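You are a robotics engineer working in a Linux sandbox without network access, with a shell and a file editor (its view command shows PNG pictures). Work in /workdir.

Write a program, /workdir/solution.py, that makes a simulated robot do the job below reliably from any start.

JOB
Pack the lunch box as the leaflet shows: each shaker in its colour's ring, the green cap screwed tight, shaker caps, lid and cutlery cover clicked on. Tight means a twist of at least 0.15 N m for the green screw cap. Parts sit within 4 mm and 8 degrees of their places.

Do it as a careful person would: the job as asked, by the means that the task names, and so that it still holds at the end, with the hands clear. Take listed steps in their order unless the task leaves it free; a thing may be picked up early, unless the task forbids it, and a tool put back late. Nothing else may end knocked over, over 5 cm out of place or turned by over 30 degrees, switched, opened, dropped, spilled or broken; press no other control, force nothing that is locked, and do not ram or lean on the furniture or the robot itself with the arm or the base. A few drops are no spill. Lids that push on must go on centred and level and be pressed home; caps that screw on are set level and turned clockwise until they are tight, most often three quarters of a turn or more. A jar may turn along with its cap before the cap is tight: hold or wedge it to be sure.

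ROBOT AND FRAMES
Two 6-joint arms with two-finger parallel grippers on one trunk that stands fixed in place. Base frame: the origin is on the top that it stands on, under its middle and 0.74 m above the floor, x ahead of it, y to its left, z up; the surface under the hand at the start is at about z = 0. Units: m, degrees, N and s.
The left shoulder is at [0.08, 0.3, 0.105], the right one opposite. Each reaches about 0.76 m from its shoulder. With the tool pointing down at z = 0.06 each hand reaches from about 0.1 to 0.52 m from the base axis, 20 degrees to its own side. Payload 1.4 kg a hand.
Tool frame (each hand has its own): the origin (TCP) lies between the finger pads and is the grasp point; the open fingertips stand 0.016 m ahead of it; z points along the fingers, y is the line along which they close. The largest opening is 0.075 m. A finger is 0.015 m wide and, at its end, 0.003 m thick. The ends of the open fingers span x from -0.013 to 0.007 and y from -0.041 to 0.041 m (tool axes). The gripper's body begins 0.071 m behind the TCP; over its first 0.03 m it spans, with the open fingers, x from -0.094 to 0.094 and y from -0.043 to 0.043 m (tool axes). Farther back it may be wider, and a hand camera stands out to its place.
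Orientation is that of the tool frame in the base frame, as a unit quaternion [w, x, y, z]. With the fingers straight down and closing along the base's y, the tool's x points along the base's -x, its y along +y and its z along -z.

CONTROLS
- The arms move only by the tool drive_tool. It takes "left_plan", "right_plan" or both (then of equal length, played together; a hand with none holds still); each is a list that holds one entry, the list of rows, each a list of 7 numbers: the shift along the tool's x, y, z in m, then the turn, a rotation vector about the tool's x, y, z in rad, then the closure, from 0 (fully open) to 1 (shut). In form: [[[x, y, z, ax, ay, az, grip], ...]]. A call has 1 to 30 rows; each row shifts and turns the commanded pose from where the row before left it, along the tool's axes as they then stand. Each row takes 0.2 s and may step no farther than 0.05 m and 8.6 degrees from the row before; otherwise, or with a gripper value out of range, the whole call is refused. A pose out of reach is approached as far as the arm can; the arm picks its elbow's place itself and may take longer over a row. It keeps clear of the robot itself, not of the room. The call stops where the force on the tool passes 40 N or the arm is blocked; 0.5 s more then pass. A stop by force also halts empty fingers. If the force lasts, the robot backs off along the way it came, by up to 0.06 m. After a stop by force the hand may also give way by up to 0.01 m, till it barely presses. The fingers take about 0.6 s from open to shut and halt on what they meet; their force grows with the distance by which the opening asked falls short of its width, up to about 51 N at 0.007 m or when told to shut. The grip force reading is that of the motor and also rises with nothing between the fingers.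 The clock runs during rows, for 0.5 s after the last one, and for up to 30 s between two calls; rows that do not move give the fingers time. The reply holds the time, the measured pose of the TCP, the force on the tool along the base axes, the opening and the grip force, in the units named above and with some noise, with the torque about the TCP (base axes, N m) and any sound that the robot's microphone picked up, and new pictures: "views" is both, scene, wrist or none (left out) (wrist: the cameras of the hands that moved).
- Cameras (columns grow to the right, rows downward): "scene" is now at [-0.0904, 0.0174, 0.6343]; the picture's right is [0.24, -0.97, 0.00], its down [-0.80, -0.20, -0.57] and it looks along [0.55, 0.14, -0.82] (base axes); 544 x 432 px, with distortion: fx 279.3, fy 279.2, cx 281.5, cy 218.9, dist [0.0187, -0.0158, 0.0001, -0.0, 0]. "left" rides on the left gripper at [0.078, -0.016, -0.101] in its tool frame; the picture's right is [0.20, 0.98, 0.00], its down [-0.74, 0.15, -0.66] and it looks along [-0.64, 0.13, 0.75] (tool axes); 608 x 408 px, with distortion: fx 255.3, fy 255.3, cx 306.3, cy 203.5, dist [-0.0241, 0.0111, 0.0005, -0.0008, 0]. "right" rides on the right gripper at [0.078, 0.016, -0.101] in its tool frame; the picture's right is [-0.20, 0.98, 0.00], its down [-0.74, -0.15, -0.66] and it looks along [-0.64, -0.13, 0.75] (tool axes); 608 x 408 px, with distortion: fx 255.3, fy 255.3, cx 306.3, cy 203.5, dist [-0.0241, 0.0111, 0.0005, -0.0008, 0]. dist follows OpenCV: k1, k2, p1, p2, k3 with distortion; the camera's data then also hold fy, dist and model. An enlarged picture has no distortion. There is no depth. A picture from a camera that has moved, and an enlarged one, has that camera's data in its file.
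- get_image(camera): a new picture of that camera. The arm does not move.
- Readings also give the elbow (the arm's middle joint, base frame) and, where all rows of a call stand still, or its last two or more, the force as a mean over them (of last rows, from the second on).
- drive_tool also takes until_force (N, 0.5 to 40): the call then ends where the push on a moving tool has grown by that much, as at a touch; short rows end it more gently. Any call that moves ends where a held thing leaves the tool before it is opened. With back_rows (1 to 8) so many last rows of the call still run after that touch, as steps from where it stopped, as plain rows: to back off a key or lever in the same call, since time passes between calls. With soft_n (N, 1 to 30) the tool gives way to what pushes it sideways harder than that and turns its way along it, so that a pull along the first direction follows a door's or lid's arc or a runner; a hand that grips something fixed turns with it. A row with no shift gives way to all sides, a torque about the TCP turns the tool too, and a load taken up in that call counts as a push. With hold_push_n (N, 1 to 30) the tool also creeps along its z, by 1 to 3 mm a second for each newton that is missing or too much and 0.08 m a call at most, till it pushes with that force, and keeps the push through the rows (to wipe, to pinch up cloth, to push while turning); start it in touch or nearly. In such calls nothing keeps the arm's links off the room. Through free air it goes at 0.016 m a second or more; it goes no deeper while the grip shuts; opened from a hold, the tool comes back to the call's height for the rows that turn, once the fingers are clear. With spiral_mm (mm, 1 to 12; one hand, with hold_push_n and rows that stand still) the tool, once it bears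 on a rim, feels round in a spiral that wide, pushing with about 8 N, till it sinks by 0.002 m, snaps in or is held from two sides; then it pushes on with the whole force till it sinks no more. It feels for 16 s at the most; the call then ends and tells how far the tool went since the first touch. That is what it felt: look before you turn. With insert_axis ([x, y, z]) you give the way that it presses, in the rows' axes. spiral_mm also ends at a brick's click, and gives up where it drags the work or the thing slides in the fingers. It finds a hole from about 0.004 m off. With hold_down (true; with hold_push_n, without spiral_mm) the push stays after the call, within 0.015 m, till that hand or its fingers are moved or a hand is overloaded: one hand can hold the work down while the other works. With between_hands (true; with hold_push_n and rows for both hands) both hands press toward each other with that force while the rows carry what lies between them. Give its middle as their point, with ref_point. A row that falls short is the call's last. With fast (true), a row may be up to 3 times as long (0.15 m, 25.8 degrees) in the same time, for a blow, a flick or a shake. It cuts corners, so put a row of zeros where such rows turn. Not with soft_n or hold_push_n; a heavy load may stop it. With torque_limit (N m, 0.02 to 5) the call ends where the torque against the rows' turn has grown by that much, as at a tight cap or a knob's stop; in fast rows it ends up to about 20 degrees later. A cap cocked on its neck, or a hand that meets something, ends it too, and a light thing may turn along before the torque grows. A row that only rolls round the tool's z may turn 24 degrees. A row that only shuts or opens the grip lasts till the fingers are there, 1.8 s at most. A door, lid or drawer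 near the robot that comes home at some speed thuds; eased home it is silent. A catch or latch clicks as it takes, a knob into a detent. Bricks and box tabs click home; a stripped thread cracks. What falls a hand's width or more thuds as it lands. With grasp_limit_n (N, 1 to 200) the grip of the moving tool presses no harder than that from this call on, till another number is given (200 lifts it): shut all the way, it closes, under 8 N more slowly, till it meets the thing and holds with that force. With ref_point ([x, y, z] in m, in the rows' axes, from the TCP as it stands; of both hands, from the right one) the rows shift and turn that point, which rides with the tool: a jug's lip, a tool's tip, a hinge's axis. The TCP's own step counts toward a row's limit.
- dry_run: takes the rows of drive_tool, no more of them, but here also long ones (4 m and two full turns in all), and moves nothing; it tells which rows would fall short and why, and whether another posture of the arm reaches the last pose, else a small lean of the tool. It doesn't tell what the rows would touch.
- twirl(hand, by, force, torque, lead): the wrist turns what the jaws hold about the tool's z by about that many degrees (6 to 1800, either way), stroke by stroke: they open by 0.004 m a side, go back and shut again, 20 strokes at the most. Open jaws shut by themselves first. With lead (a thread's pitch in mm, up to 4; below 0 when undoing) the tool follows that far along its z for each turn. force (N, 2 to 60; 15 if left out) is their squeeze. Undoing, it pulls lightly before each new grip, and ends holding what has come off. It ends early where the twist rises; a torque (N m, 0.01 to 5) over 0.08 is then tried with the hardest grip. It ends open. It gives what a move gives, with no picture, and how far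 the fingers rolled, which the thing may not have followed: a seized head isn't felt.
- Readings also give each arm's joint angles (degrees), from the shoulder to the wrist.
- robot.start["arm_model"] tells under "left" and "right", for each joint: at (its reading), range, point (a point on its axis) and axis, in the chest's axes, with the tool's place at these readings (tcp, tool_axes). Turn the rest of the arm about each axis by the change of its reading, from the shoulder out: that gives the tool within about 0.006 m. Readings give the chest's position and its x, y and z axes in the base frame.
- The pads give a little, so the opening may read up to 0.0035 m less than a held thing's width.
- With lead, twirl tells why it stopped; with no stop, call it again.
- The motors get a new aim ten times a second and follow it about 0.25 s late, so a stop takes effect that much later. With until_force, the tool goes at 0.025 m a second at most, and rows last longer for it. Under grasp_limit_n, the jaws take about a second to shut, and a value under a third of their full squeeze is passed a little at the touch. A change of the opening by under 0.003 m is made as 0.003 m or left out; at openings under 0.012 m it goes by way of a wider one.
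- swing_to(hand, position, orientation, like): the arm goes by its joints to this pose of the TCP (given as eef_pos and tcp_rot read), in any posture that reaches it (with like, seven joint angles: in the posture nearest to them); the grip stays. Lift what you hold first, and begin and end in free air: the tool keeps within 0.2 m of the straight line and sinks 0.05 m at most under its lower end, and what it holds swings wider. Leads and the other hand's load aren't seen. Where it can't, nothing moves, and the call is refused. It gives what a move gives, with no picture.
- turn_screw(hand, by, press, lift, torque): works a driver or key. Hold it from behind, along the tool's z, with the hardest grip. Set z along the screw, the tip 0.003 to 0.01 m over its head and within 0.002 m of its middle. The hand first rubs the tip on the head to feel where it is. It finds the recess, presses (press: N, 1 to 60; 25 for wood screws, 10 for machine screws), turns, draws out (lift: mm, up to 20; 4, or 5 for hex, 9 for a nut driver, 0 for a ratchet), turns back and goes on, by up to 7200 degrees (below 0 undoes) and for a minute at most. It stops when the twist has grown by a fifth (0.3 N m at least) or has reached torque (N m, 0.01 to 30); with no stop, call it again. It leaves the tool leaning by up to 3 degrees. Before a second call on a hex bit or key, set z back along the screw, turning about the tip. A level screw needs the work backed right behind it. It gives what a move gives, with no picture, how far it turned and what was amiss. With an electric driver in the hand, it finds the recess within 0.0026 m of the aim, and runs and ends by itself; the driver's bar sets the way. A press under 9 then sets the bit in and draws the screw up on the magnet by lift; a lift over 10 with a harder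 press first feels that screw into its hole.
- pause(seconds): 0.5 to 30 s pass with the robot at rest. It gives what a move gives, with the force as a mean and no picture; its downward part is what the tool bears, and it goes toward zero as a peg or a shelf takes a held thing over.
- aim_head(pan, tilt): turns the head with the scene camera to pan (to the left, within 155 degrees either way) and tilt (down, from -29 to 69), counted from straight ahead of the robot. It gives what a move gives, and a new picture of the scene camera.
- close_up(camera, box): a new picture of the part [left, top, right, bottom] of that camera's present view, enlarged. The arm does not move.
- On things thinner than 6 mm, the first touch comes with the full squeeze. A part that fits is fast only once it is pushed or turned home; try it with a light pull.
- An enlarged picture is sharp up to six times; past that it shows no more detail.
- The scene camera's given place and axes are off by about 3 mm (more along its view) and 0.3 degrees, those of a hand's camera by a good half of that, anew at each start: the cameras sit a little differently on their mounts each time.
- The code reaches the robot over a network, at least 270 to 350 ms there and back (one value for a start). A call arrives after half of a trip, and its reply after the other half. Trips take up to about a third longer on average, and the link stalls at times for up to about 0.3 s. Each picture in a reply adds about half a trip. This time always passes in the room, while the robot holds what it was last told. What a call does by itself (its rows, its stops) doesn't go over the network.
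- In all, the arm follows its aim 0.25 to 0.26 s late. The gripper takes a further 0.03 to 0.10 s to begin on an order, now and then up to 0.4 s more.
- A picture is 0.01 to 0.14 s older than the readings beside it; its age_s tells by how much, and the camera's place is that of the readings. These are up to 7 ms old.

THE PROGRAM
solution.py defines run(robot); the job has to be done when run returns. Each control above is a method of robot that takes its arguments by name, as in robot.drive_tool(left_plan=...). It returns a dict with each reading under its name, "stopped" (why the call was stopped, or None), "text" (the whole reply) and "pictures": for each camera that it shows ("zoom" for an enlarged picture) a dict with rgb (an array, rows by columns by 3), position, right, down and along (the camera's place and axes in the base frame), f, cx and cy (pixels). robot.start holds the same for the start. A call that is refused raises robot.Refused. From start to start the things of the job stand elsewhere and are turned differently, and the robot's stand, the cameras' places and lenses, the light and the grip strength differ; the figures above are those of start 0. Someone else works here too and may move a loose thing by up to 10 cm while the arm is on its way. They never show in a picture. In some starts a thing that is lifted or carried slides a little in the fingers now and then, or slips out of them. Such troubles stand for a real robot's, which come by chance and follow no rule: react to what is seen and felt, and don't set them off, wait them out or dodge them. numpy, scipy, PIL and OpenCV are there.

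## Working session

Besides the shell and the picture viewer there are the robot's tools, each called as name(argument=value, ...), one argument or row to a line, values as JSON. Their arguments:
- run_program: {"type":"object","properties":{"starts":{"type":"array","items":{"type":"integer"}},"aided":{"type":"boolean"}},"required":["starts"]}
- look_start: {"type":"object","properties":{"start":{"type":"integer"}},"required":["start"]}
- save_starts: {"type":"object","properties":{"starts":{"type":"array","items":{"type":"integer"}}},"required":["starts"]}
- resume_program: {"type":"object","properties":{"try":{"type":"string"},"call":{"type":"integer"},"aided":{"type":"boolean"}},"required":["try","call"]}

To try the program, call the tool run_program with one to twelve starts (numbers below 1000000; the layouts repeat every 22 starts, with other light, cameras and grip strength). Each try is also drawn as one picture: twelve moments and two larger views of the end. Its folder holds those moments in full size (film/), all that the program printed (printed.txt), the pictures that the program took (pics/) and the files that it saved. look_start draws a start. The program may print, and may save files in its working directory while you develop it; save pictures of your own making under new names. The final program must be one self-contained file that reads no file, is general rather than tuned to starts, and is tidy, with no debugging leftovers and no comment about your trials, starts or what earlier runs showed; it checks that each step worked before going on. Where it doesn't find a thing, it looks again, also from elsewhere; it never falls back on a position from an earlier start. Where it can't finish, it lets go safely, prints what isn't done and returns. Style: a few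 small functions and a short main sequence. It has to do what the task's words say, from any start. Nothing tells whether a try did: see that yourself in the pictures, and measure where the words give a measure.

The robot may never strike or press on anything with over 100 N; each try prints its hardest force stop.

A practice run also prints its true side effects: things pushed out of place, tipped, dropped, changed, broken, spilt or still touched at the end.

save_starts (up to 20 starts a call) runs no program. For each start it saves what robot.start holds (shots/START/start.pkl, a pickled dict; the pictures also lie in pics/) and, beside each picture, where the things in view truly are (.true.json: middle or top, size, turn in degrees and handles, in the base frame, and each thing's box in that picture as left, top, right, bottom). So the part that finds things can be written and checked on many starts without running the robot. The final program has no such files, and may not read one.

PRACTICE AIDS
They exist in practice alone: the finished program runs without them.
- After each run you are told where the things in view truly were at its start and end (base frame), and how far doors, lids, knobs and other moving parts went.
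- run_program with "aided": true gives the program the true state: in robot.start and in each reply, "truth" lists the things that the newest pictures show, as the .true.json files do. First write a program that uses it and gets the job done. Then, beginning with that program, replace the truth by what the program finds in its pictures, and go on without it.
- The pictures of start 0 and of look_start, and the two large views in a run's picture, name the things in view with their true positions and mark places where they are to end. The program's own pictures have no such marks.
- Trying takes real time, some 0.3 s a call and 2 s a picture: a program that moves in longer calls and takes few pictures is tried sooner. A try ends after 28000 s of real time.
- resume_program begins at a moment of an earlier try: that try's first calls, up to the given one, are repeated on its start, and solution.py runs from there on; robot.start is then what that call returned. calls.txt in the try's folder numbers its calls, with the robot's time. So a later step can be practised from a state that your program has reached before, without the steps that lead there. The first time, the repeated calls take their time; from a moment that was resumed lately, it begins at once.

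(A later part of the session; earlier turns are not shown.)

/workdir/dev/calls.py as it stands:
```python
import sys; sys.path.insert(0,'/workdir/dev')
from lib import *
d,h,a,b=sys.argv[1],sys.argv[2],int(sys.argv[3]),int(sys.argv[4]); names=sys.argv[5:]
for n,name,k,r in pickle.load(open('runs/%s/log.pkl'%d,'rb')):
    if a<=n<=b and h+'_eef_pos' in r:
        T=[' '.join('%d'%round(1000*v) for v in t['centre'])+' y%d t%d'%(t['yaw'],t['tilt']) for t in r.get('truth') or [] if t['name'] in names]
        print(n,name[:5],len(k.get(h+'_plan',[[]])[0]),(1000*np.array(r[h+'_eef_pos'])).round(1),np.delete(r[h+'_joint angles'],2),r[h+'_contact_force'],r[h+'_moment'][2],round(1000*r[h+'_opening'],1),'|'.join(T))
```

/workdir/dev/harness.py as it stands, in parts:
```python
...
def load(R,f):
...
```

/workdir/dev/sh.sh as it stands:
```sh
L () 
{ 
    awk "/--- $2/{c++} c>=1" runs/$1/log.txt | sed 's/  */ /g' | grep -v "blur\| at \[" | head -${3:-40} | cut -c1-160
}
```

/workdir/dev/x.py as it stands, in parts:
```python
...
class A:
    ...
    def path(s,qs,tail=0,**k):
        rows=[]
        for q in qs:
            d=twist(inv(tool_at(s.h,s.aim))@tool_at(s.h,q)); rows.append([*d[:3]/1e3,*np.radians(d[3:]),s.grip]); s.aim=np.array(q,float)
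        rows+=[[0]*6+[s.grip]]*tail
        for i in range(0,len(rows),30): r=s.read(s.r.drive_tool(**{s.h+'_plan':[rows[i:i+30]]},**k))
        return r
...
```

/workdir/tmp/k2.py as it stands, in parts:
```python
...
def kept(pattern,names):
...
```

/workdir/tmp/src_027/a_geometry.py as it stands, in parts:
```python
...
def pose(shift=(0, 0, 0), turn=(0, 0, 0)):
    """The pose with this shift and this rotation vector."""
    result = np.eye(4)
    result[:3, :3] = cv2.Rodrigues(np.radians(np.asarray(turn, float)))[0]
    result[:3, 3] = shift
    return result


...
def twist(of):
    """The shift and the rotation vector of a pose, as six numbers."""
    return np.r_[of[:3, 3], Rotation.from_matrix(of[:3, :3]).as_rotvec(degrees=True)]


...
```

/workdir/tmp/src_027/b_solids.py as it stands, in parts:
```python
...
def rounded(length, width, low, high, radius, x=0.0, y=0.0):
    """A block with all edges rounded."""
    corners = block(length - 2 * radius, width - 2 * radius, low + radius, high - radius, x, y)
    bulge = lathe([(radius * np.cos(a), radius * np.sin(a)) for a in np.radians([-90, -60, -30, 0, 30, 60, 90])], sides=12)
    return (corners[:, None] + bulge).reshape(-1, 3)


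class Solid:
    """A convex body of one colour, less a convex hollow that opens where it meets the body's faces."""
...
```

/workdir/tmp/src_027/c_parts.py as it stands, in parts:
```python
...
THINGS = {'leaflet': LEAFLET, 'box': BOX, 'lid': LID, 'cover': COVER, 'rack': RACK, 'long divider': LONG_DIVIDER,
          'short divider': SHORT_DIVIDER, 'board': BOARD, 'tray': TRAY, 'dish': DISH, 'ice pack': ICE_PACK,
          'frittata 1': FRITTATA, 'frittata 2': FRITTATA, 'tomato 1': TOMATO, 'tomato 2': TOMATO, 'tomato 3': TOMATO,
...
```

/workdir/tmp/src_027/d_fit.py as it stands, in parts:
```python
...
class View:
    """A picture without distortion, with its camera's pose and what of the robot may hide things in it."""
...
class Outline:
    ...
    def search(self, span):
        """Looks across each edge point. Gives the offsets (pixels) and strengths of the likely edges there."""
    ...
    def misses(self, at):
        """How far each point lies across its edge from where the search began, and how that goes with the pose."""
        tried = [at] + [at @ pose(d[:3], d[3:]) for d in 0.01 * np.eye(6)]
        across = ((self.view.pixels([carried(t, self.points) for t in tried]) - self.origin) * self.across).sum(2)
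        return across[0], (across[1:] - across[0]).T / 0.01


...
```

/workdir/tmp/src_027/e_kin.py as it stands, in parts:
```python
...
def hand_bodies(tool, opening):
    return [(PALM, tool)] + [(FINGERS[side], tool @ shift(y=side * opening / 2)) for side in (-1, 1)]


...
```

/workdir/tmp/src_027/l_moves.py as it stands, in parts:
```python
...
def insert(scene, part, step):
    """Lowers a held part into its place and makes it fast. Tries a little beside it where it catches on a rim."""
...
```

```bash
cd /workdir; for d in runs/02[3-7]_*; do awk -v d=$d '/^--- ice pack/{c=1} /^--- tomato/{c=0} c&&/in hand|verify|TRUE|plan|down/{printf "%s;",$0} END{print ""}' $d/log.txt | sed 's/  */ /g; s/ice pack //g; s/plan //g' | cut -c1-260 | sed "s#^#${d#runs/} #"; done
```

```text
023_start25 3.6 ('left', 0.0) None 0.0 3.5; in hand 0.93 321 [-2.2 -0.2 0.1 0. 2.7 -0.1]; down [-0.3 -0.3 0.8 0.2 0. 0.2]; verify 0.95 146 [-1.9 -1.5 -0.4 -0. 1.8 0.1]; TRUE [-54.1 36.8 4. 180. ] tilt 0 top 40;
023_start44 12.0 ('right', 0.0) [140. 20. 90.] 0.2 3.7; in hand 0.98 326 [-0.8 -0.6 3.7 -0.5 1.2 0.2];3.7 ('left', 0.0) None 0.0 3.7; in hand 0.96 352 [ 0.3 0.8 -0.4 0. 1.4 -0.2]; down [-0.5 0.6 1.3 0. -0.3 -0.1]; verify 0.88 167 [-1.6 0.8 0.5 0.7 1.5 -0.2]; TRUE [-54.7 3
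023_start46 3.8 ('left', 0.0) None 0.1 3.7; in hand 0.95 322 [-1. -0.1 -0. 0.3 2.6 0.2]; down [ 0.2 -0.4 0.7 0. 0.1 -0.1]; verify 0.68 167 [-0.4 -1. -0.4 0.1 1.8 0.1]; TRUE [-55.4 37.1 4. -1. ] tilt 0 top 40;
023_start48 3.5 ('right', 0.0) None 0.0 3.5; in hand 0.96 316 [-0.7 0.5 0.4 0.6 3. -0. ]; down [ 0.4 -0.4 0.8 -0.2 0.2 -0.1]; verify 0.75 167 [-1. 0.2 0.4 -0.1 1.6 -0.1]; TRUE [-55. 35. 4. 1.] tilt 0 top 40;
023_start57 
023_start60 3.9 ('left', 0.0) None 0.4 3.5; in hand 0.96 325 [-2.1 0.4 1.5 -0.6 2.7 -0.7]; down [-0.2 -0.1 0.8 0.1 0.1 0.1]; verify 0.94 153 [-1.9 0.3 0.5 0.7 1.8 -0.3]; TRUE [-55. 35. 4. 179.] tilt 0 top 40;
024_start23 3.9 ('left', 0.0) None 0.0 3.8; in hand 0.94 315 [-0.4 -0.1 0.2 -0. 1.4 0. ]; down [ 0.7 -0.4 1.2 -0.1 0.4 -0.2]; verify 0.77 160 [ 0.3 -1.2 -0.3 0.6 2. 0. ]; TRUE [-56.3 34. 4. 0. ] tilt 0 top 40;
024_start24 3.7 ('left', 0.0) None 0.1 3.6; in hand 0.93 342 [-1.3 0.9 5. -0.6 1.1 -0.6]; down [-0.2 0.4 1.5 0.2 -0. 0.1]; verify 0.89 140 [-2.1 -0.2 0.3 0.4 1.6 -0.4]; TRUE [-54. 36.2 4. -1. ] tilt 0 top 40;
024_start28 
024_start32 5.6 ('left', 12.0) None 0.0 3.6; in hand 0.94 365 [ 0.9 -0. 1.3 -0.3 1. -0.4]; down [ 0.4 0.5 0.8 -0.1 0.3 0.1]; verify 0.84 153 [-1.4 0.1 0.8 1.2 1.5 -0.3]; TRUE [-55.4 35. 4. -0. ] tilt 0 top 40;
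024_start33 3.6 ('left', 0.0) None 0.0 3.6; in hand 0.93 315 [-1.2 -0.2 0.5 0.9 1. 0.2]; down [ 1.6 -0.2 0.1 0.3 0.1 0.1]; verify 0.71 167 [-0.5 -1.2 0.3 0.9 2.2 0.4]; TRUE [-55.9 34.1 4. 180. ] tilt 0 top 40;
024_start48 3.6 ('right', 0.0) None 0.0 3.6; in hand 0.91 321 [-2.1 0.7 2. 0.3 4.4 0.1]; down [ 0.1 0.4 3.3 -0.6 0.5 -0.2]; verify 0.92 167 [-0.7 1.2 0.5 -0.5 2. -0.1]; TRUE [-55.4 34. 4. 1. ] tilt 0 top 40;
024_start57 
025_start15 3.7 ('left', 0.0) None 0.0 3.7; in hand 0.97 321 [-0.8 -0.1 -0.3 -0.1 1.9 -0.4]; down [-0.1 0.4 1.1 -0.1 -0.2 0. ]; verify 0.82 167 [-1.5 1.3 -0.2 0.6 1.5 -0.1]; TRUE [-54.7 34.9 4. 180. ] tilt 0 top 40;
025_start17 3.8 ('left', 0.0) None 0.1 3.7; in hand 0.93 321 [-1. 0.1 -0.1 0.1 2.6 -0.2]; down [-0.4 0.1 1.5 0.2 -0.2 -0.1]; verify 0.86 167 [-1. -0. 0.5 0.3 1.4 -0.3]; TRUE [-54.8 35.9 4. -1. ] tilt 0 top 40;
025_start19 3.7 ('left', 0.0) None 0.1 3.7; in hand 0.95 317 [-0.4 0.1 -0.1 0.4 1.3 -0.4]; down [ 0.2 -0.2 0.3 -0.1 0.1 0.2]; verify 0.88 167 [ 0.5 -1.6 0. 0.5 2.7 0. ]; TRUE [-54.8 33.9 4. 0. ] tilt 0 top 40;
025_start49 11.7 ('right', 0.0) [140. 40. 90.] 0.0 3.6; in hand 0.96 310 [-1.4 0.1 -0.1 -0.1 1.7 -0.4];3.6 ('left', 0.0) None 0.0 3.6; in hand 0.96 319 [-0.1 -0. -0.5 0.2 2. -0.2]; down [-0.8 1. 1.1 0.3 -0. -0. ]; verify 0.89 160 [-2.2 1.2 0.5 0.8 1.7 -0.3]; TRUE [-53.7 3
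025_start50 3.7 ('left', 0.0) None 0.2 3.6; in hand 0.96 318 [-1. 0.1 -2.2 0.7 3.1 -0.3]; down [ 0.4 -0.5 0.8 -0.1 0.3 0.1]; verify 0.86 167 [-0.3 -0.9 0. 0.1 1.8 0.2]; TRUE [-56.4 36.2 4. 0. ] tilt 0 top 40;
025_start51 5.6 ('left', 12.0) None 0.1 3.6; in hand 0.95 354 [ 1.5 -0.2 0. 0.5 0.4 -0. ]; down [ 0.5 -0.4 0.7 -0. 0.1 0. ]; verify 0.8 155 [-0.9 -0.3 0.7 0.7 1.6 0.1]; TRUE [-54.6 36.1 4. 0. ] tilt 0 top 40;
025_start52 16.2 ('right', 0.14) [180. 0. 90.] 4.5 3.6;3.6 ('left', 0.0) None 0.0 3.6; in hand 0.93 323 [-1. 0.1 -1.1 0.8 1.1 -0.3]; down [ 0.6 -0.6 0.6 0.2 0.1 -0.1]; verify 0.73 167 [-1.5 -1.3 0.3 1.1 1.9 0.1]; TRUE [-56.4 35. 4. 179. ] tilt 0 top 40;
025_start79 16.5 ('left', 12.14) [340. 380. 0.] 4.8 3.6;18.4 ('left', 24.14) [340. 380. 0.] 6.8 3.6;3.6 ('left', 0.0) None 0.0 3.6; in hand 0.94 327 [-1.6 0. 0.7 -0.4 2.5 -0.2]; down [ 0.3 0.3 0.8 0.1 0. -0.1]; verify 0.84 167 [-0.5 1.1 -0. 1. 2.2 -0.1]; TRUE [-55.2 33.9 
026_start50 
027_start101 16.5 ('left', 12.14) [320. 400. 30.] 4.8 3.6;18.4 ('left', 24.14) [320. 400. 30.] 6.8 3.6;3.6 ('left', 0.0) None 0.0 3.6; in hand 0.96 315 [-1.4 0. -1.1 -0.8 2.2 -0.2]; down [-0.5 0.8 0.8 0.3 -0.2 0.1]; verify 0.89 151 [-3.3 0.6 0.1 0.7 1.8 -0. ]; verify 0.88 
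027_start31 5.9 ('left', 12.0) None 0.1 3.7; in hand 0.94 368 [ 0.3 -0. -0.7 0.3 0.9 -0.4]; down [-0.4 1.8 1.1 0.3 0.1 -0.1]; verify 0.7 140 [-2.2 2.3 0.4 0.5 0.6 -0.1]; TRUE [-55. 33. 4. 0.] tilt 0 top 40;
027_start34 3.8 ('left', 0.0) None 0.0 3.7; in hand 0.93 316 [-1.4 0.1 -1.4 0.4 2.8 -0.2]; down [ 0.5 1.1 1.2 0.3 -0.2 -0.3]; verify 0.8 167 [-0.4 2.2 0.4 0.4 1.5 -0.4]; TRUE [-55.5 33.5 4. 179. ] tilt 0 top 40;
027_start36 3.6 ('left', 0.0) None 0.0 3.6; in hand 0.96 316 [-1.9 -0.1 -0.5 0.4 2.2 -0.2]; down [ 1.5 0.1 1. 0.1 0.1 -0. ]; verify 0.86 167 [ 0.6 -0.7 -0.2 0.1 1.7 -0.1]; TRUE [ -57.1 36.9 4. -180. ] tilt 0 top 40;
027_start39 3.8 ('left', 0.0) None 0.1 3.7; in hand 0.92 327 [-2. 0.2 0.9 0.3 3.1 -0.5]; down [ 0.2 -0.3 1.6 0.1 -0.4 0.1]; verify 0.95 167 [-1.3 0.9 0.9 0.5 2. -0.2]; TRUE [-54.8 34.9 4. -0. ] tilt 0 top 40;
027_start40 4.3 ('left', 0.0) None 0.6 3.7; in hand 0.94 319 [-1.6 0.1 -1.4 0.2 2.5 -0.3]; down [ 0.8 -1.9 1.1 0. 0. 0.1]; verify 0.79 167 [ 0.6 -2.3 0.4 0.8 2.5 -0.1]; TRUE [-54.2 34.1 4. 179. ] tilt 0 top 40;
027_start55 
027_start74 16.1 ('right', 0.14) [160. 0. 90.] 4.5 3.6;3.6 ('left', 0.0) None 0.0 3.6; in hand 0.95 318 [-1.3 -0.2 -0.9 0.6 0.5 -0. ]; down [ 1.2 -0.3 1. 0.2 -0.1 0.1]; verify 0.68 167 [-1.7 -0.2 0.6 1.1 1.1 0.1]; TRUE [-55. 35. 4. 180.] tilt 0 top 40;
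```

```bash
cd /workdir; python3 dev/mont.py 3 0.55 runs/027_start101/fits/{575_6,252_5,259_8,235_6,274_3,587_0}_ice_pack.jpg; python3 dev/calls.py 027_start101 left 250 256 'ice pack'
```

```text
251 drive 8 [158.3 576.2  92.8] [-78.2   9.6 101.7  68.2  88.6  54.1] [0.0, 0.7, 1.5] -0.04 52.3 155 577 22 y-47 t0
253 drive 8 [157.3 575.2  49.8] [-78.1  11.4 109.5  58.6  88.9  54. ] [-0.4, 0.1, 0.3] -0.04 52.3 155 577 22 y-47 t0
254 drive 5 [157.3 574.8  45.5] [-78.2  11.6 110.3  57.5  88.9  53.9] [0.3, 0.2, 0.8] -0.01 52.3 155 577 22 y-47 t0
255 drive 3 [157.7 575.3  45.4] [-78.1  11.6 110.3  57.4  88.9  54. ] [-0.9, -0.3, 3.2] -0.02 45.8 155 577 22 y-47 t0
256 drive 8 [157.1 572.8  90.5] [-78.    9.4 102.4  68.2  89.1  54.3] [-0.2, -0.9, -2.2] 0.02 45.8 154 575 66 y-46 t1
```

View /workdir/tmp/a.png

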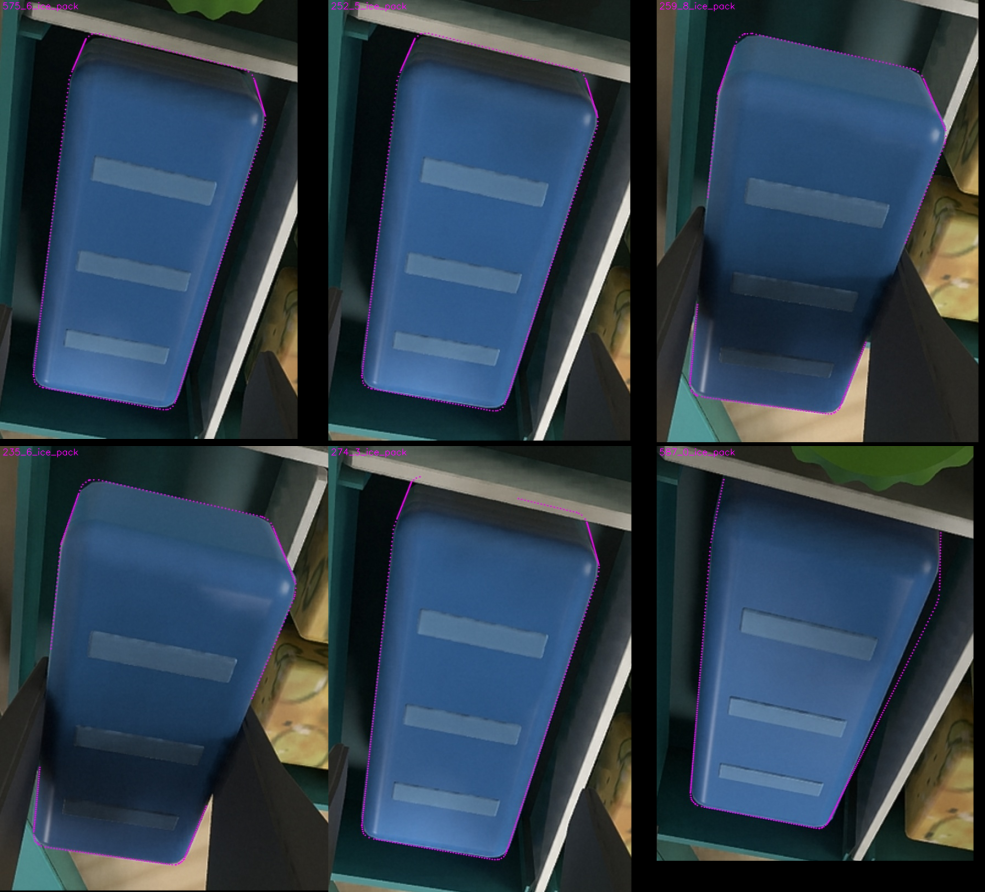

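```bash
cd /workdir; python3 - <<'EOF'
import pickle
L=pickle.load(open('runs/027_start101/log.pkl','rb'))
seen=set()
for n,name,k,r in L:
    for t in r.get('truth') or []:
        if t['name'] not in seen: seen.add(t['name']); print({a:b for a,b in t.items() if a not in('boxes','box','centre')})
EOF
cat > tmp/shape.py <<'EOF'
import sys; sys.path.insert(0,'/workdir/dev')
from sv import *
name=sys.argv[1]
K=[]
for d in sorted(glob.glob('runs/02[5-7]_*')):
    for k in pickle.load(open(d+'/kept.pkl','rb')):
        if k['name'].startswith(name):
            v=View.__new__(View); v.__dict__.update(k['view']); v.smooth=cv2.GaussianBlur(np.float32(v.rgb),(0,0),.7); v.screens=hand_bodies(k['tool'],v.opening); k['view']=v; k['run']=d; K.append(k); break
pickle.dump([dict(k,view=k['view'].__dict__) for k in K],open('tmp/K_%s.pkl'%name,'wb'))
def rms(f):
    o=f.outlines[0]; off,st=o.search(6); m=off-o.misses(f.pose)[0][:,None]; b=st*np.exp(-.5*(m/3)**2); j=b.argmax(1); r=m[np.arange(len(m)),j][b.max(1)>.1]
    return np.sqrt(np.mean(np.minimum(r**2,9)))
for dims in eval(sys.argv[2]):
    S=[Solid(THINGS[K[0]['name']].solids[0].colour,rounded(dims[0],dims[1],0,dims[2],dims[3]))]; out=[]
    for k in K[:12]:
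        f=Fit([k['view']],S,k['guess'],(3,2,4,3,4,2),5,pivot=k['tool'])
        f=Fit([k['view']],S,f.pose,(3,2,4,3,4,2),2.5,pivot=k['tool'])
        out.append(np.r_[f.score,rms(f),twist(inv(k['tool'])@f.pose@inv(inv(k['tool'])@k['guess']))])
    print(dims,np.median(out,0).round(2),np.std(out,0)[2:].round(1),flush=True)
EOF
python3 tmp/shape.py ice "[(92,45,36,3.5),(92,46,36,3.5),(92,46,36,5),(92,46,36,6),(92,46,36,7),(90,46,36,6),(94,46,36,6),(92,47,36,6),(92,45,36,6)]"
```

```text
{'name': 'lunch box', 'size': [0.226, 0.146, 0.042], 'yaw': -94.0, 'tilt': 0, 'foot_top_z': [0.0, 0.042]}
{'name': 'long divider', 'size': [0.219, 0.003, 0.036], 'yaw': -83.0, 'tilt': 0, 'foot_top_z': [0.006, 0.042]}
{'name': 'short divider', 'size': [0.139, 0.003, 0.036], 'yaw': -83.0, 'tilt': 0, 'foot_top_z': [0.006, 0.042]}
{'name': 'ice pack', 'size': [0.092, 0.046, 0.036], 'yaw': 92.0, 'tilt': 0, 'foot_top_z': [0.0, 0.036]}
{'name': 'frittata square', 'size': [0.043, 0.043, 0.03], 'yaw': -44.0, 'tilt': 0, 'foot_top_z': [0.006, 0.036]}
{'name': 'orange tomato', 'size': [0.024, 0.024, 0.024], 'yaw': 17.0, 'tilt': 0, 'foot_top_z': [0.0, 0.024]}
{'name': 'dressing pot', 'size': [0.04, 0.04, 0.044], 'yaw': -126.0, 'tilt': 0, 'foot_top_z': [0.0, 0.044]}
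{'name': 'salt shaker', 'size': [0.02, 0.02, 0.043], 'yaw': 51.0, 'tilt': 0, 'foot_top_z': [0.0, 0.043]}
{'name': 'pepper shaker', 'size': [0.02, 0.02, 0.043], 'yaw': 22.0, 'tilt': 0, 'foot_top_z': [0.0, 0.043]}
{'name': 'travel fork', 'size': [0.135, 0.02, 0.008], 'yaw': -118.0, 'tilt': 0, 'foot_top_z': [0.012, 0.02]}
{'name': 'travel spoon', 'size': [0.135, 0.02, 0.008], 'yaw': -118.0, 'tilt': 0, 'foot_top_z': [0.012, 0.02]}
{'name': 'green screw cap', 'size': [0.043, 0.043, 0.015], 'yaw': -111.0, 'tilt': 0, 'foot_top_z': [0.0, 0.015]}
{'name': 'white shaker cap', 'size': [0.024, 0.024, 0.012], 'yaw': -139.0, 'tilt': 0, 'foot_top_z': [0.0, 0.012]}
{'name': 'black shaker cap', 'size': [0.024, 0.024, 0.012], 'yaw': -174.0, 'tilt': 0, 'foot_top_z': [0.0, 0.012]}
{'name': 'cutlery cover', 'size': [0.157, 0.063, 0.021], 'yaw': 24.0, 'tilt': 0, 'foot_top_z': [0.0, 0.021]}
{'name': 'tomato dish', 'size': [0.22, 0.046, 0.009], 'yaw': -90.0, 'tilt': 0, 'foot_top_z': [0.0, 0.009]}
{'name': 'serving platter', 'size': [0.294, 0.294, 0.016], 'yaw': -90.0, 'tilt': 0, 'foot_top_z': [0.0, 0.016]}
{'name': 'cutlery rest', 'size': [0.095, 0.084, 0.012], 'yaw': -118.0, 'tilt': 0, 'foot_top_z': [0.0, 0.012]}
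{'name': 'divider holder', 'size': [0.1, 0.08, 0.018], 'yaw': -83.0, 'tilt': 0, 'foot_top_z': [0.0, 0.018]}
{'name': 'leaflet', 'size': [0.42, 0.193, 0.265], 'yaw': -89.0, 'tilt': 0, 'foot_top_z': [0.0, 0.265]}
{'name': 'lunch box lid', 'size': [0.233, 0.153, 0.039], 'yaw': -23.0, 'tilt': 0, 'foot_top_z': [0.0, 0.039]}
{'name': 'basil tin', 'size': [0.07, 0.04, 0.018], 'yaw': 4.0, 'tilt': 0, 'foot_top_z': [0.0, 0.018]}
{'name': 'pepper tin', 'size': [0.07, 0.04, 0.018], 'yaw': 4.0, 'tilt': 0, 'foot_top_z': [0.0, 0.018]}
{'name': 'frittata wedge', 'size': [0.088, 0.051, 0.026], 'yaw': 0.0, 'tilt': 0, 'foot_top_z': [0.012, 0.038]}
{'name': 'frittata plate', 'size': [0.15, 0.062, 0.006], 'yaw': -88.0, 'tilt': 0, 'foot_top_z': [0.0, 0.006]}
{'name': 'frittata board', 'size': [0.225, 0.24, 0.012], 'yaw': -90.0, 'tilt': 0, 'foot_top_z': [0.0, 0.012]}
(92, 45, 36, 3.5) [ 0.69  0.86 -1.3   0.28  0.03  1.03  1.71  0.07] [0.8 0.2 1.3 0.8 1.6 0.2]
(92, 46, 36, 3.5) [ 0.67  0.87 -1.4   0.63  1.57  1.46  0.88  0.01] [0.7 0.3 1.4 0.9 1.4 0.5]
(92, 46, 36, 5) [ 0.69  0.66 -0.46  0.6   0.02  1.43  0.55  0.17] [0.8 0.3 1.3 1.  1.4 0.5]
(92, 46, 36, 6) [ 0.68  0.64  0.24  0.61 -1.02  1.39  0.22  0.12] [0.8 0.4 1.2 1.1 1.4 0.6]
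(92, 46, 36, 7) [ 0.69  0.66  0.85  0.54 -2.09  1.18 -0.05  0.31] [0.8 0.3 1.4 1.1 1.4 0.6]
(90, 46, 36, 6) [ 0.66  1.02  1.7   0.46 -1.84  1.08 -0.63  0.46] [0.7 0.4 1.5 1.1 1.2 0.5]
(94, 46, 36, 6) [ 0.67  0.62 -1.25  0.71 -0.28  1.11  1.42  0.07] [0.9 0.4 1.4 0.9 1.5 0.6]
(92, 47, 36, 6) [ 0.66  1.03  0.16  0.72  0.47  1.13 -0.93  0.61] [0.8 0.5 1.5 1.3 1.3 0.7]
(92, 45, 36, 6) [ 0.7   0.65  0.43  0.2  -2.57  0.95  1.42  0.09] [0.8 0.3 1.5 0.9 1.7 0.6]
```

```bash
cd /workdir; python3 tmp/shape.py frittata "[(43,43,30,3),(43,43,30,1.5),(43,43,30,4.5),(44,44,30,4.5),(42,42,30,3),(43,43,28,3)]"; for d in runs/02[3-7]_*; do awk -v d=$d '/^--- frittata 1/{c=1} /^--- ice/{c=0} c&&/in hand|verify|TRUE|down/{printf "%s;",$0} END{print ""}' $d/log.txt | sed 's/  */ /g; s/frittata . //g; s/tilt 0 top 34//g' | cut -c1-330 | sed "s#^#${d#runs/} #"; done | tail -16
```

```text
(43, 43, 30, 3) [ 0.97  0.81 -0.15  0.34  1.23  0.95 -1.82 -0.12] [0.9 0.3 1.  0.9 1.9 0.6]
(43, 43, 30, 1.5) [ 0.97  0.92 -2.    0.43  3.2   0.49 -0.34 -0.07] [0.9 0.4 0.6 0.9 0.8 0.6]
(43, 43, 30, 4.5) [ 0.9   1.31  2.35  0.47 -0.55  1.13 -4.44  0.58] [1.1 0.3 1.3 1.4 2.  1.1]
(44, 44, 30, 4.5) [ 0.88  1.3   0.85  0.76  1.81  1.   -6.2  -0.06] [1.2 0.6 1.8 1.2 3.  0.9]
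(42, 42, 30, 3) [ 0.99  0.77  0.98  0.11 -1.27  0.74 -0.49 -0.07] [0.9 0.1 0.7 0.8 1.2 0.4]
(43, 43, 28, 3) [ 0.84  1.2   2.25  0.47 -0.73  0.83 -6.56  0.22] [1.3 0.4 1.4 0.9 3.  1.2]
025_start17  in hand 1.0 332 [ 1.6 0.6 1.6 0.7 -2.1 -0.3]; down [-1.1 -0.1 0.4 -0.1 0.1 0. ]; verify 0.89 130 [-1.9 -0.6 0.7 0.3 -0.1 0.1]; TRUE [-79.3 -35.3 4. -90. ] ; in hand 0.68 340 [ 0.2 -0.8 1.7 2.1 0.3 -2.1]; down [-0.5 -0.9 -0.7 -0.2 -0.2 0.1]; verify 0.67 82 [-0.9 -0.3 0.5 0.1 -0.3 -2.3]; TRUE [-29.2 -35. 4. -93. ] ;
025_start19  in hand 0.94 297 [-0.9 -0.1 0.9 -0.2 0.2 -0.5]; in hand 0.99 320 [ 0.4 0.4 1.4 1. -3.2 0. ]; down [ 0.6 -0.7 0.8 -0.2 -0.1 -0. ]; verify 0.97 75 [ 0.9 -2. 0.7 0.1 0.1 0.6]; TRUE [ -80.4 -37.8 4. -179. ] ; in hand 0.97 330 [-1.2 -0.2 1.9 -0.4 -1.6 0.4]; down [ 2.6 0.1 0.7 -0.4 -0.5 -0. ]; verify 0.87 76 [ 0.2 0.9 0.7 -0.4 0. 0.1
025_start49  in hand 0.99 330 [ 1.4 0.3 1. 0.9 -2.1 -0.3]; down [-0.2 0.1 0.2 0.1 0.1 -0.1]; verify 0.93 118 [-0.9 0.4 0.7 0.2 -0.4 -0.4]; TRUE [-79.9 -36.1 4. 180. ] ; in hand 0.99 309 [ 0.7 0.3 1.4 0.1 0.3 -0. ]; down [ 0.3 -0.1 0.8 0.4 -0.3 0. ]; verify 0.81 112 [-1.1 0.1 1. 0.1 0.9 0.2]; TRUE [-29. -36.1 4. -90. ] ;
025_start50  in hand 1.0 336 [ 0.4 0.5 3.2 1. -2.1 -0.6]; down [ 0.9 -0.6 -0.3 -0.2 0.2 0.3]; verify 1.0 118 [ 0.6 -0.9 -0. -0.1 0.5 0.2]; TRUE [-81.7 -34.9 4. 0. ] ; in hand 1.0 308 [ 0. 0.3 1.1 1.2 -0.1 0.1]; down [ 0.8 -1.4 0.6 -0.2 0.1 0. ]; verify 0.84 85 [ 0.8 -1.8 -0.1 -0.1 0.3 0.4]; TRUE [ -30.9 -33.9 4. -179. ] ;
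025_start51  in hand 0.99 296 [-0.1 0.2 0.6 0.7 0.6 0.4]; down [ 0.6 -1.3 0.6 0. 0. -0.2]; verify 0.88 86 [ 1.2 -1. 0.9 -0. -0.1 0.2]; TRUE [-80.4 -36.4 4. -90. ] ; in hand 0.63 387 [ 1.5 -0.1 -0.7 1.9 0.9 -3.7]; in hand 0.98 347 [-0.8 0.7 2.4 0.1 -3.3 2.4]; in hand 0.32 330 [ 2.1 0.4 0.9 0.7 0.6 -0.1]; in hand 0.91 343 [ 6. -0.2 8.9 3.2 -8
025_start52  in hand 0.94 293 [-0.8 -0.2 0.6 -0.2 0.8 -0.4]; in hand 0.99 292 [-0.6 0.2 0.5 0.5 -1. 0.5]; down [ 1.4 -2.9 0.6 -0.4 -0. -0. ]; verify 0.9 115 [ 6.9 -4.5 0.5 0.2 0.8 0.1]; verify 0.44 306 [ 1.8 -3.7 0.6 1.3 -0.2 -0.2]; in hand 0.99 277 [-0.9 0.4 0.7 0.6 0.3 0.6]; down [ 1.5 -2.6 0.3 -0.1 -0.1 0.1]; verify 0.9 115 [ 5.8 -4.5 0.
025_start79  in hand 1.0 325 [-0.7 0.3 1.1 -0. -1.1 0.1]; down [0.2 0.7 0.6 0.2 0.1 0. ]; verify 0.97 118 [-0.1 1.2 0.4 0.1 0.2 0.6]; TRUE [-81.3 -37.5 4. 0. ] ; in hand 1.0 319 [-0.9 0.2 8.4 -0.2 -0.8 0.6]; down [-0.1 0.3 -0.2 0.1 -0. 0.1]; verify 0.94 83 [-0.5 0.7 0.5 -0. -0.1 0.7]; TRUE [-29.7 -36.8 4. 91. ] ;
026_start50 
027_start101  in hand 0.99 326 [-0.5 0.3 1.1 -0.2 -1.7 0.4]; down [-0.6 -0.7 0.6 0. 0.1 -0.1]; verify 0.99 122 [-2.3 -1.2 0.6 0.3 -0.2 0.6]; TRUE [-79.3 -34.6 4. 90. ] ; in hand 1.0 291 [-1.1 0.2 0.6 -0.2 0. 0.5]; down [-0.1 -1. 0.7 0. 0.1 0.1]; verify 0.95 81 [-1.5 -1. 0.2 0.4 0.1 0.7]; TRUE [-29.1 -34.5 4. -0. ] ;
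027_start31  in hand 0.97 303 [-0.6 0.6 1.8 0.7 -2.9 0.8]; down [-0.6 0.5 0.2 0.4 0.1 -0.2]; verify 0.9 115 [-2.5 1. 0.4 0.1 -0.3 0.3]; TRUE [-79. -37. 4. 91.] ; in hand 0.91 294 [-0.7 0.4 0.4 0.6 0.1 1.4]; down [-0.4 0.4 0.8 0.1 -0.1 0.1]; verify 0.77 80 [-1.6 1.1 0.6 0.3 -0.1 1.5]; TRUE [-29. -36. 4. 2.] ;
027_start34  in hand 0.99 296 [ 0.1 0.4 0.1 0.8 -0.2 0.2]; down [-0.1 -0.5 0.7 -0.1 0.2 0.2]; verify 0.97 83 [ 0.5 -2.2 0.3 -0.6 0.2 0.6]; TRUE [-81.8 -38.4 4. 0. ] ; in hand 0.99 294 [-0.5 0.4 1.4 0.1 -0.9 0.3]; down [ 0.3 -0.6 0.8 -0.3 -0. 0.1]; verify 0.98 87 [ 0.4 -1.9 0.4 -0.3 0.1 0.2]; TRUE [-30.7 -38.2 4. -90. ] ;
027_start36  in hand 1.0 298 [-0.2 0.3 2.1 0.5 -2.1 0.2]; down [ 0. -0. -0.2 0.1 0. -0.1]; verify 1.0 115 [-0.5 -1.4 0.1 -0.1 0.1 -0. ]; TRUE [-81.8 -34.7 4. 90. ] ; in hand 0.99 329 [-2.1 -0.2 2.1 -4.4 2.1 2.3]; down [ 0.1 -0.5 0.7 -0.1 -0.1 0. ]; verify 0.95 74 [-0.8 -1.6 0.2 0.1 0.1 1.5]; TRUE [-30. -34.3 4. 2. ] ;
027_start39  in hand 1.0 326 [-0.1 0.5 1. 0.5 -2.8 -0.1]; down [-0.9 -0.2 -0.1 -0.1 0.1 -0.1]; verify 0.84 130 [-3.3 0.8 0.7 0.3 -0.3 -0.3]; verify 0.97 400 [-3.6 0.9 1. -0. 0. -0.1]; in hand 0.99 302 [ 1.2 0.3 1.1 0.1 -0.2 0.6]; down [ 0.3 -0.6 0.7 -0.3 0.3 -0. ]; verify 0.84 90 [ 1.4 -1.5 0.6 0.2 0.3 0.9]; TRUE [-80.3 -37.2 4. -89. ] ; in
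027_start40  in hand 0.94 309 [0.5 0.3 1.2 1.1 0.2 1. ]; down [ 0.3 -1.4 0.6 0. 0. -0. ]; verify 0.92 87 [ 0.9 -1.9 0.6 0.1 0.2 1.7]; TRUE [-80.1 -39.2 4. 2. ] ; in hand 0.96 293 [-0.8 -0.1 0.3 -0.5 -0.8 -0. ]; in hand 0.98 302 [ 0.8 0.1 1.1 0.3 -0.9 1.1]; down [-0.6 0.8 0.3 -0. -0. -0.2]; verify 0.67 83 [-0.8 1.4 0.9 -0.4 -0.4 0.7]; TRUE [
027_start55  in hand 1.0 291 [ 0. -0. 0.3 -0.1 0. -0.2]; down [-0.3 1.2 2. -0.5 0.2 -0.1]; verify 0.54 93 [ 5.6 -2.3 1.7 0.3 0.5 -0.2]; verify 0.49 351 [ 6.5 -2.6 0.9 -0.4 0.5 -0.2]; in hand 0.99 291 [-1.2 -0.1 1.6 -0.4 -0.3 -0.1]; down [-0.4 -0. 2.6 -0.5 0.3 -0.3]; verify 0.51 102 [ 6.3 -3.5 1.2 0.6 0.1 0.1]; verify 0.48 352 [ 6.5 -3.7 1. 
027_start74  in hand 0.99 320 [-1.7 -0.2 2.4 -0.4 -2.2 -0.2]; down [ 0.8 0.4 0.5 -0.2 -0.1 -0.2]; verify 0.97 122 [-1.5 -0.7 0.8 -0.2 -0.5 -0.9]; TRUE [-80. -36. 4. -91.] ; in hand 1.0 291 [-1.1 0. 1.3 -0.4 -1.3 -0. ]; down [ 0. 1.3 0.8 -0.2 -0.2 -0.1]; verify 0.65 72 [-1.1 -0. 0.1 -0.4 0.2 -0.4]; TRUE [-28. -36. 4. -90.] ;
```

```bash
cd /workdir; source dev/sh.sh; L 027_start39 "cover" 70 | cut -c1-100 | grep -v "verify\|side view"; echo ......; L 027_start36 "cover" 80 | cut -c1-100| grep -v "verify\|side view"
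```

```text
--- cover # 640
 locate lid 0.89 1105 [ 1.3 0.3 -1.4 -0.3 -0.1 -0. ]
plan cover 3.2 ('left', 24.0) None 2.7 0.0
 locate cover 0.96 318 [-1.8 -0. 4.7 0.2 -0. -0.2]
 locate cover 0.97 316 [-1.1 -0.4 0.9 0.1 0. -0. ]
 grasp cover [-0.9 -0.8 -0.4 -0.4 0. 0. ] opening 10.9 12 52.9
 in hand cover 0.96 299 [ 1.1 -0.3 -0.5 -0.2 -0.3 0.5]
 locate lid 0.99 181 [ 1.6 -0.2 -0.5 -0.1 -0.1 -0.2]
 press 5 [0. 0.6 4.5 0.3 0.3 0.5]
 press 12 [-0.4 -1.1 2.6 0.1 0.6 0.6]
 press 18 [-0.5 -1.6 0.1 -0.5 0.5 0.5]
 press 24 [-0.7 -1.7 -0.2 -0.6 0.5 0.5]
 press 30 [-0.7 -1.8 -0.4 -0.6 0.6 0.5]
#679 STOP stopped in row 1 (left hand): the force on the tool passed its limit at 42 N (the readings
 caught [-0.2 0.6 5.2 0.8 0.4 0.7]
 in hand cover 0.95 308 [-0.3 -0.2 0. -0.4 2.1 0.2]
 locate lid 0.99 180 [-0.3 -0.1 0.1 -0.1 -0. 0.1]
 press 5 [0.4 0.8 4.3 0.6 0.3 0.1]
 press 12 [-0.2 -0.1 3.3 0.4 0.5 0.2]
 caught [-0.2 -0.1 3.3 0.4 0.5 0.2]
 in hand cover 0.97 318 [-0.4 -0.1 -0.1 -0.3 2.1 0.1]
 locate lid 0.99 182 [-0.4 0.1 0.2 -0. -0. -0.1]
 press 5 [-0. 0.8 4. 0.9 0.4 0.7]
 press 12 [-0.3 -0.1 2.5 0.6 0.6 0.6]
 press 18 [-0.6 -1.3 -0.3 0. 0.5 0.7]
 press 24 [-0.7 -1.3 -0.6 -0.1 0.5 0.6]
 press 30 [-0.7 -1.4 -0.9 -0.1 0.6 0.6]
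#711 STOP stopped in row 1 (left hand): the force on the tool passed its limit at 41 N (the readings
 caught [0.6 0.5 4.8 1.1 0.3 0.8]
 in hand cover 0.97 331 [-0.4 -0. 0. -0. 2.1 0.1]
 locate lid 0.99 182 [-0.2 0.2 -0. -0.1 -0. -0. ]
#724 heard: snap
 press 5 [-1.2 0.9 1.1 0.6 0.3 -0. ]
 down [-1.2 0.9 1.1 0.6 0.3 -0. ]
 TRUE [ 0. 0. 66. -0.] tilt 0 top 87
== checkpoint cover call 727 t 1618.8 cpu 79
The lunch box is packed.
......
--- cover # 639
 locate lid 0.87 991 [ 1.5 1.5 1.2 -0.2 -0. -0.3]
plan cover 9.5 ('left', 45.0) None 9.1 0.0
 locate cover 0.96 258 [-0.7 -1. 0.8 -0. 0. 0.2]
 locate cover 0.96 385 [ 0. 0.6 -0.3 0.1 -0.1 -0.1]
 grasp cover [ 0.6 0.5 -0.6 -0.1 0.3 -0.1] opening 11.0 12 40.7
 in hand cover 0.92 416 [ 1.7 -0. -0.7 0.3 -0.6 -0.1]
 locate lid 0.85 300 [ 1.2 0.5 0.8 -0.1 0.1 -0.2]
 press 5 [ 0.2 -1.1 5.4 0.4 0.1 0. ]
 press 12 [-0.8 -3. 1.5 -0.4 0.5 0. ]
 press 18 [-1.2 -3.3 0.5 -0.4 0.6 0. ]
 press 24 [-2. -3.1 -0.3 -0.4 0.9 0.1]
 press 30 [-2.4 -3.4 -0.9 -0.5 0.9 0.2]
 press 35 [-3.1 -3.5 -1.5 -0.5 1. 0.2]
 press 41 [-0.2 -1. 5.6 0.8 0.2 -0.1]
 caught [-0.2 -1. 5.6 0.8 0.2 -0.1]
 in hand cover 0.28 416 [-0.2 0.1 -0. 0. 0.4 -0. ]

Trouble: the cover has slipped in the fingers
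--- cover # 681
 in hand cover 0.94 416 [ 0.1 0.1 -0.1 0.2 -0.7 -0.2]
 locate lid 0.89 995 [-0.3 1. 0.7 -0.1 -0.1 -0.1]
plan cover 9.4 ('left', 45.0) None 9.0 0.0
 locate cover 0.9 258 [ 1.3 -1.2 0.3 -0. 0. -0.1]
 locate cover 0.96 371 [-0.8 0.8 -0.6 0. -0.1 0. ]
 grasp cover [ 0.7 -1.1 1.4 -0.1 -0.4 -0.2] opening 11.0 12 41.2
 in hand cover 0.91 410 [ 1. -0. -0.3 0.3 0.3 -0. ]
 locate lid 0.85 291 [-0.6 -0.2 0.3 -0.1 0.1 0.2]
 press 5 [-0.5 -1.1 5.4 0. 0.2 0. ]
 press 12 [-1.6 -1.5 3.5 -0.2 0.6 0.2]
 caught [-1.6 -1.5 3.5 -0.2 0.6 0.2]
 in hand cover 0.91 411 [-0. -0. -0. 0. 0.3 -0. ]
 locate lid 0.86 295 [-0.1 -0.4 0.1 -0.1 0.1 0. ]
 press 5 [-1.5 1. 0.2 -0.2 0.8 0.5]
 press 12 [-3.3 0.8 -1.1 -0.3 1. 0.5]
#738 heard: snap
 press 18 [-3.7 0.6 -3.1 -0.5 1.2 0.6]
 down [-3.7 0.6 -3.1 -0.5 1.2 0.6]
 TRUE [ 0. 0. 66. 1.] tilt 0 top 87
== checkpoint cover call 741 t 1723.1 cpu 79
The lunch box is packed.
```

```bash
cd /workdir; python3 dev/calls.py 027_start39 left 664 727 'cutlery cover' 'lunch box lid' | cut -c1-200 | awk '{print}' | sed 's/  */ /g' | cut -d' ' -f1-3,4-7,15-60 | head -70; ls runs/027_start39/fits | tail -22 | tr '\n' ' '
```

```text
664 drive 6 [402.7 720.4 61.4] [-51.1 -0.8] -0.01 10.9 292 309 54 y-88 t0|404 725 41 y28 t0
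665 drive 27 [290.6 313.4 120.5] [ 1.5, 0.8] -0.04 10.9 292 309 54 y-88 t0|293 308 103 y-88 t0
668 drive 8 [289.2 310.6 120.9] [ 0.8, 0.9] -0.02 10.9 292 309 54 y-88 t0|291 306 104 y-88 t0
669 drive 11 [288.7 310.5 100.4] [ -0.7, 5.4] 0.01 10.9 292 309 54 y-88 t0|290 306 83 y-88 t1
670 drive 3 [288.9 310.4 100.2] [ -0.4, 6.0] 0.02 10.9 292 309 54 y-88 t0|290 305 83 y-88 t1
671 drive 7 [289.8 310.4 98.4] [ 0.6, 9.4] -0.02 10.9 292 309 54 y-88 t0|291 306 81 y-87 t2
672 drive 4 [289.8 310.4 98.2] [ 0.0, 12.5] -0.09 10.9 292 309 54 y-88 t0|291 306 81 y-87 t2
673 drive 4 [290. 310.3 96.6] [ 0.9, 13.5] -0.01 10.9 292 309 54 y-88 t0|292 306 80 y-87 t3
674 drive 1 [289.9 310.3 96.4] [ 2.0, 18.1] -0.04 10.9 292 309 54 y-88 t0|292 306 80 y-87 t3
675 drive 1 [288.3 310.6 94.5] [ 1.2, 23.6] -0.06 10.9 292 309 54 y-88 t0|292 305 80 y-87 t3
676 drive 1 [288. 310.7 92.1] [ 0.8, 27.7] -0.09 10.9 292 309 54 y-88 t0|292 305 80 y-87 t3
677 drive 1 [287.9 310.9 91.8] [ 1.0, 33.4] -0.07 10.9 292 309 54 y-88 t0|292 305 80 y-87 t3
678 drive 1 [287.8 310.8 91.6] [ 2.1, 39.0] -0.07 11.2 292 309 54 y-88 t0|292 305 80 y-87 t3
679 drive 1 [289.9 310.5 96.6] [ -0.1, 6.1] -0.05 11.2 292 309 54 y-88 t0|292 305 80 y-87 t3
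680 swing 0 [289.8 310.5 97.1] [ 0.3, 2.1] -0.05 11.2 292 309 54 y-88 t0|292 305 80 y-87 t3
681 drive 3 [289.7 310.6 97.1] [ -0.5, 0.3] -0.04 11.2 292 309 54 y-88 t0|292 305 80 y-87 t3
682 drive 6 [287.2 311.2 120.5] [ -1.6, -1.7] -0.01 10.9 292 309 54 y-88 t0|289 305 103 y-88 t3
683 drive 8 [289.4 311.7 121.2] [ 0.4, 0.5] -0.04 10.9 292 309 54 y-88 t0|291 307 104 y-88 t2
686 drive 8 [289.8 310.9 122. ] [0.4, 0.6, 0.4] 0.01 10.9 292 309 54 y-88 t0|292 305 105 y-88 t1
687 drive 11 [289.4 310.5 100. ] [0.2, 0.2, 5.2] 0.02 10.9 292 309 54 y-88 t0|291 305 83 y-88 t1
688 drive 3 [289.4 310.6 99.8] [ -0.4, 6.1] 0.0 10.9 292 309 54 y-88 t0|291 305 83 y-88 t1
689 drive 7 [289.4 310.4 97.8] [ [-0.1, -0.8, 10.2] 0.11 10.9 292 309 54 y-88 t0|291 305 82 y-88 t1
690 drive 4 [289.9 310.2 96.2] [ 0.0, 11.7] 0.05 10.9 292 309 54 y-88 t0|292 305 80 y-87 t3
691 drive 4 [290. 310.1 96.1] [ 1.0, 13.7] -0.01 10.9 292 309 54 y-88 t0|292 305 80 y-87 t3
692 drive 1 [289.9 310.3 95.9] [ 0.6, 15.3] -0.01 10.9 292 309 54 y-88 t0|292 305 80 y-87 t3
693 drive 1 [289.1 310.8 95. ] [0.8, 1.0, 23.9] -0.05 10.9 292 309 54 y-88 t0|292 305 80 y-87 t3
694 drive 3 [289.2 309.8 96.6] [ 0.6, 1.8] -0.04 10.9 292 309 54 y-88 t0|292 305 80 y-87 t3
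695 drive 6 [286.9 310.5 120.7] [ -0.9, -1.9] 0.03 10.9 292 309 54 y-88 t0|289 305 104 y-88 t3
696 drive 8 [289.7 313.4 120.7] [ [0.2, 0.4, 0.8] -0.05 10.9 292 309 54 y-88 t0|292 309 104 y-88 t4
699 drive 13 [290.6 309.3 121.1] [-10. 0.7] -0.05 10.9 292 309 54 y-88 t0|293 304 105 y-88 t1
700 drive 8 [289.9 309.3 121.1] [ 0.4, 0.3] -0.03 10.9 292 309 54 y-88 t0|292 304 105 y-88 t1
701 drive 11 [288.8 308.9 99.9] [ -0.1, 4.1] 0.0 10.9 292 309 54 y-88 t0|291 303 84 y-88 t1
702 drive 3 [289. 308.8 99.7] [ 0.6, 6.1] 0.07 10.9 292 309 54 y-88 t0|291 303 84 y-88 t1
703 drive 7 [289.8 308.6 98.2] [ -1.4, 9.7] 0.19 10.9 292 309 54 y-88 t0|291 303 82 y-87 t1
704 drive 4 [289.9 308.6 95.8] [ -0.2, 10.9] 0.06 10.9 292 309 54 y-88 t0|292 303 80 y-87 t3
705 drive 4 [290. 308.6 95.7] [ 1.2, 12.6] 0.07 10.9 292 309 54 y-88 t0|292 303 80 y-87 t3
706 drive 1 [289.8 309.2 95.4] [ 0.5, 17.3] 0.01 10.9 292 309 54 y-88 t0|292 303 80 y-87 t3
707 drive 1 [289. 309.4 93.9] [ 1.9, 24.3] -0.02 10.9 292 309 54 y-88 t0|292 303 80 y-87 t3
708 drive 1 [288. 309.7 91.2] [ 1.3, 26.8] -0.05 10.9 292 309 54 y-88 t0|292 303 80 y-87 t3
709 drive 1 [288. 309.7 90.9] [ 1.8, 31.8] -0.08 10.9 292 309 54 y-88 t0|292 303 80 y-87 t3
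710 drive 1 [287.9 309.7 90.6] [ 0.6, 36.3] -0.09 10.9 292 309 54 y-88 t0|292 303 80 y-87 t3
711 drive 1 [289.8 308.8 95.7] [ -0.8, 6.1] -0.08 10.9 292 309 54 y-88 t0|292 303 80 y-87 t3
712 swing 0 [289.5 308.6 96.2] [ 1.1, 0.4] -0.05 10.9 292 309 54 y-88 t0|292 303 80 y-87 t3
713 drive 3 [289.4 308.7 96.1] [ 0.5, 1.1] -0.04 10.9 292 309 54 y-88 t0|292 303 80 y-87 t3
714 drive 6 [287.8 309.4 120.6] [-10.1 -2.4] 0.05 10.9 292 309 54 y-88 t0|291 303 104 y-88 t3
715 drive 13 [289.2 312.6 121.3] [ 1.0, 0.6] -0.01 10.9 292 309 54 y-88 t0|291 308 105 y-88 t6
718 drive 13 [289.1 313.4 120.8] [ 0.2, 0.4] -0.02 10.9 292 309 54 y-88 t0|292 308 105 y-88 t1
719 drive 11 [289.3 313.7 97.9] [ 1.5, 0.6] -0.01 10.9 292 309 54 y-88 t0|292 308 82 y-88 t1
720 drive 3 [289.6 314. 97.4] [ 0.0, 1.5] 0.0 10.9 292 309 54 y-88 t0|293 308 81 y-88 t1
721 drive 6 [290. 314.2 94.5] [ 1.1, 5.6] -0.01 10.9 292 309 54 y-88 t0|293 309 79 y-88 t1
722 drive 4 [290.1 314.2 94.2] [ 2.5, 8.5] -0.03 10.9 292 309 54 y-88 t0|293 309 78 y-88 t1
723 drive 4 [290.4 313.9 93.8] [ 2.7, 10.4] -0.04 10.9 292 309 54 y-88 t0|292 308 78 y-88 t1
724 drive 1 [289.7 314.6 92.2] [ [-1.1, 4.1, 13.3] -0.08 10.9 292 309 54 y-88 t0|292 309 77 y-88 t0
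725 drive 3 [289.1 314.6 92.8] [ 0.0, 0.8] 0.03 10.9 292 309 54 y-88 t0|292 309 77 y-88 t0
726 drive 3 [289. 314.7 92.8] [ 0.3, 0.7] -0.02 17.1 292 309 54 y-88 t0|292 309 77 y-88 t0
727 drive 6 [288. 314.2 123.2] [ [-0.3, 0.5, 0.0] 0.02 17.1 292 309 54 y-88 t0|292 309 77 y-88 t0
640_1_lid.jpg 640_2_lid.jpg 640_3_lid.jpg 640_4_fork.jpg 647_5_lid.jpg 647_6_spoon.jpg 647_7_fork.jpg 654_8_cover.jpg 654_9_cover.jpg 658_0_cover.jpg 666_1_lid.jpg 667_2_cover.jpg 667_3_lid.jpg 684_4_lid.jpg 685_5_cover.jpg 685_6_lid.jpg 697_7_lid.jpg 698_8_cover.jpg 698_9_lid.jpg 716_0_lid.jpg 717_1_cover.jpg 717_2_lid.jpg 
```

```bash
cd /workdir; python3 dev/mont.py 2 0.6 runs/027_start39/fits/{667_2_cover,667_3_lid,658_0_cover,647_5_lid}.jpg
```

```text
(no output)
```

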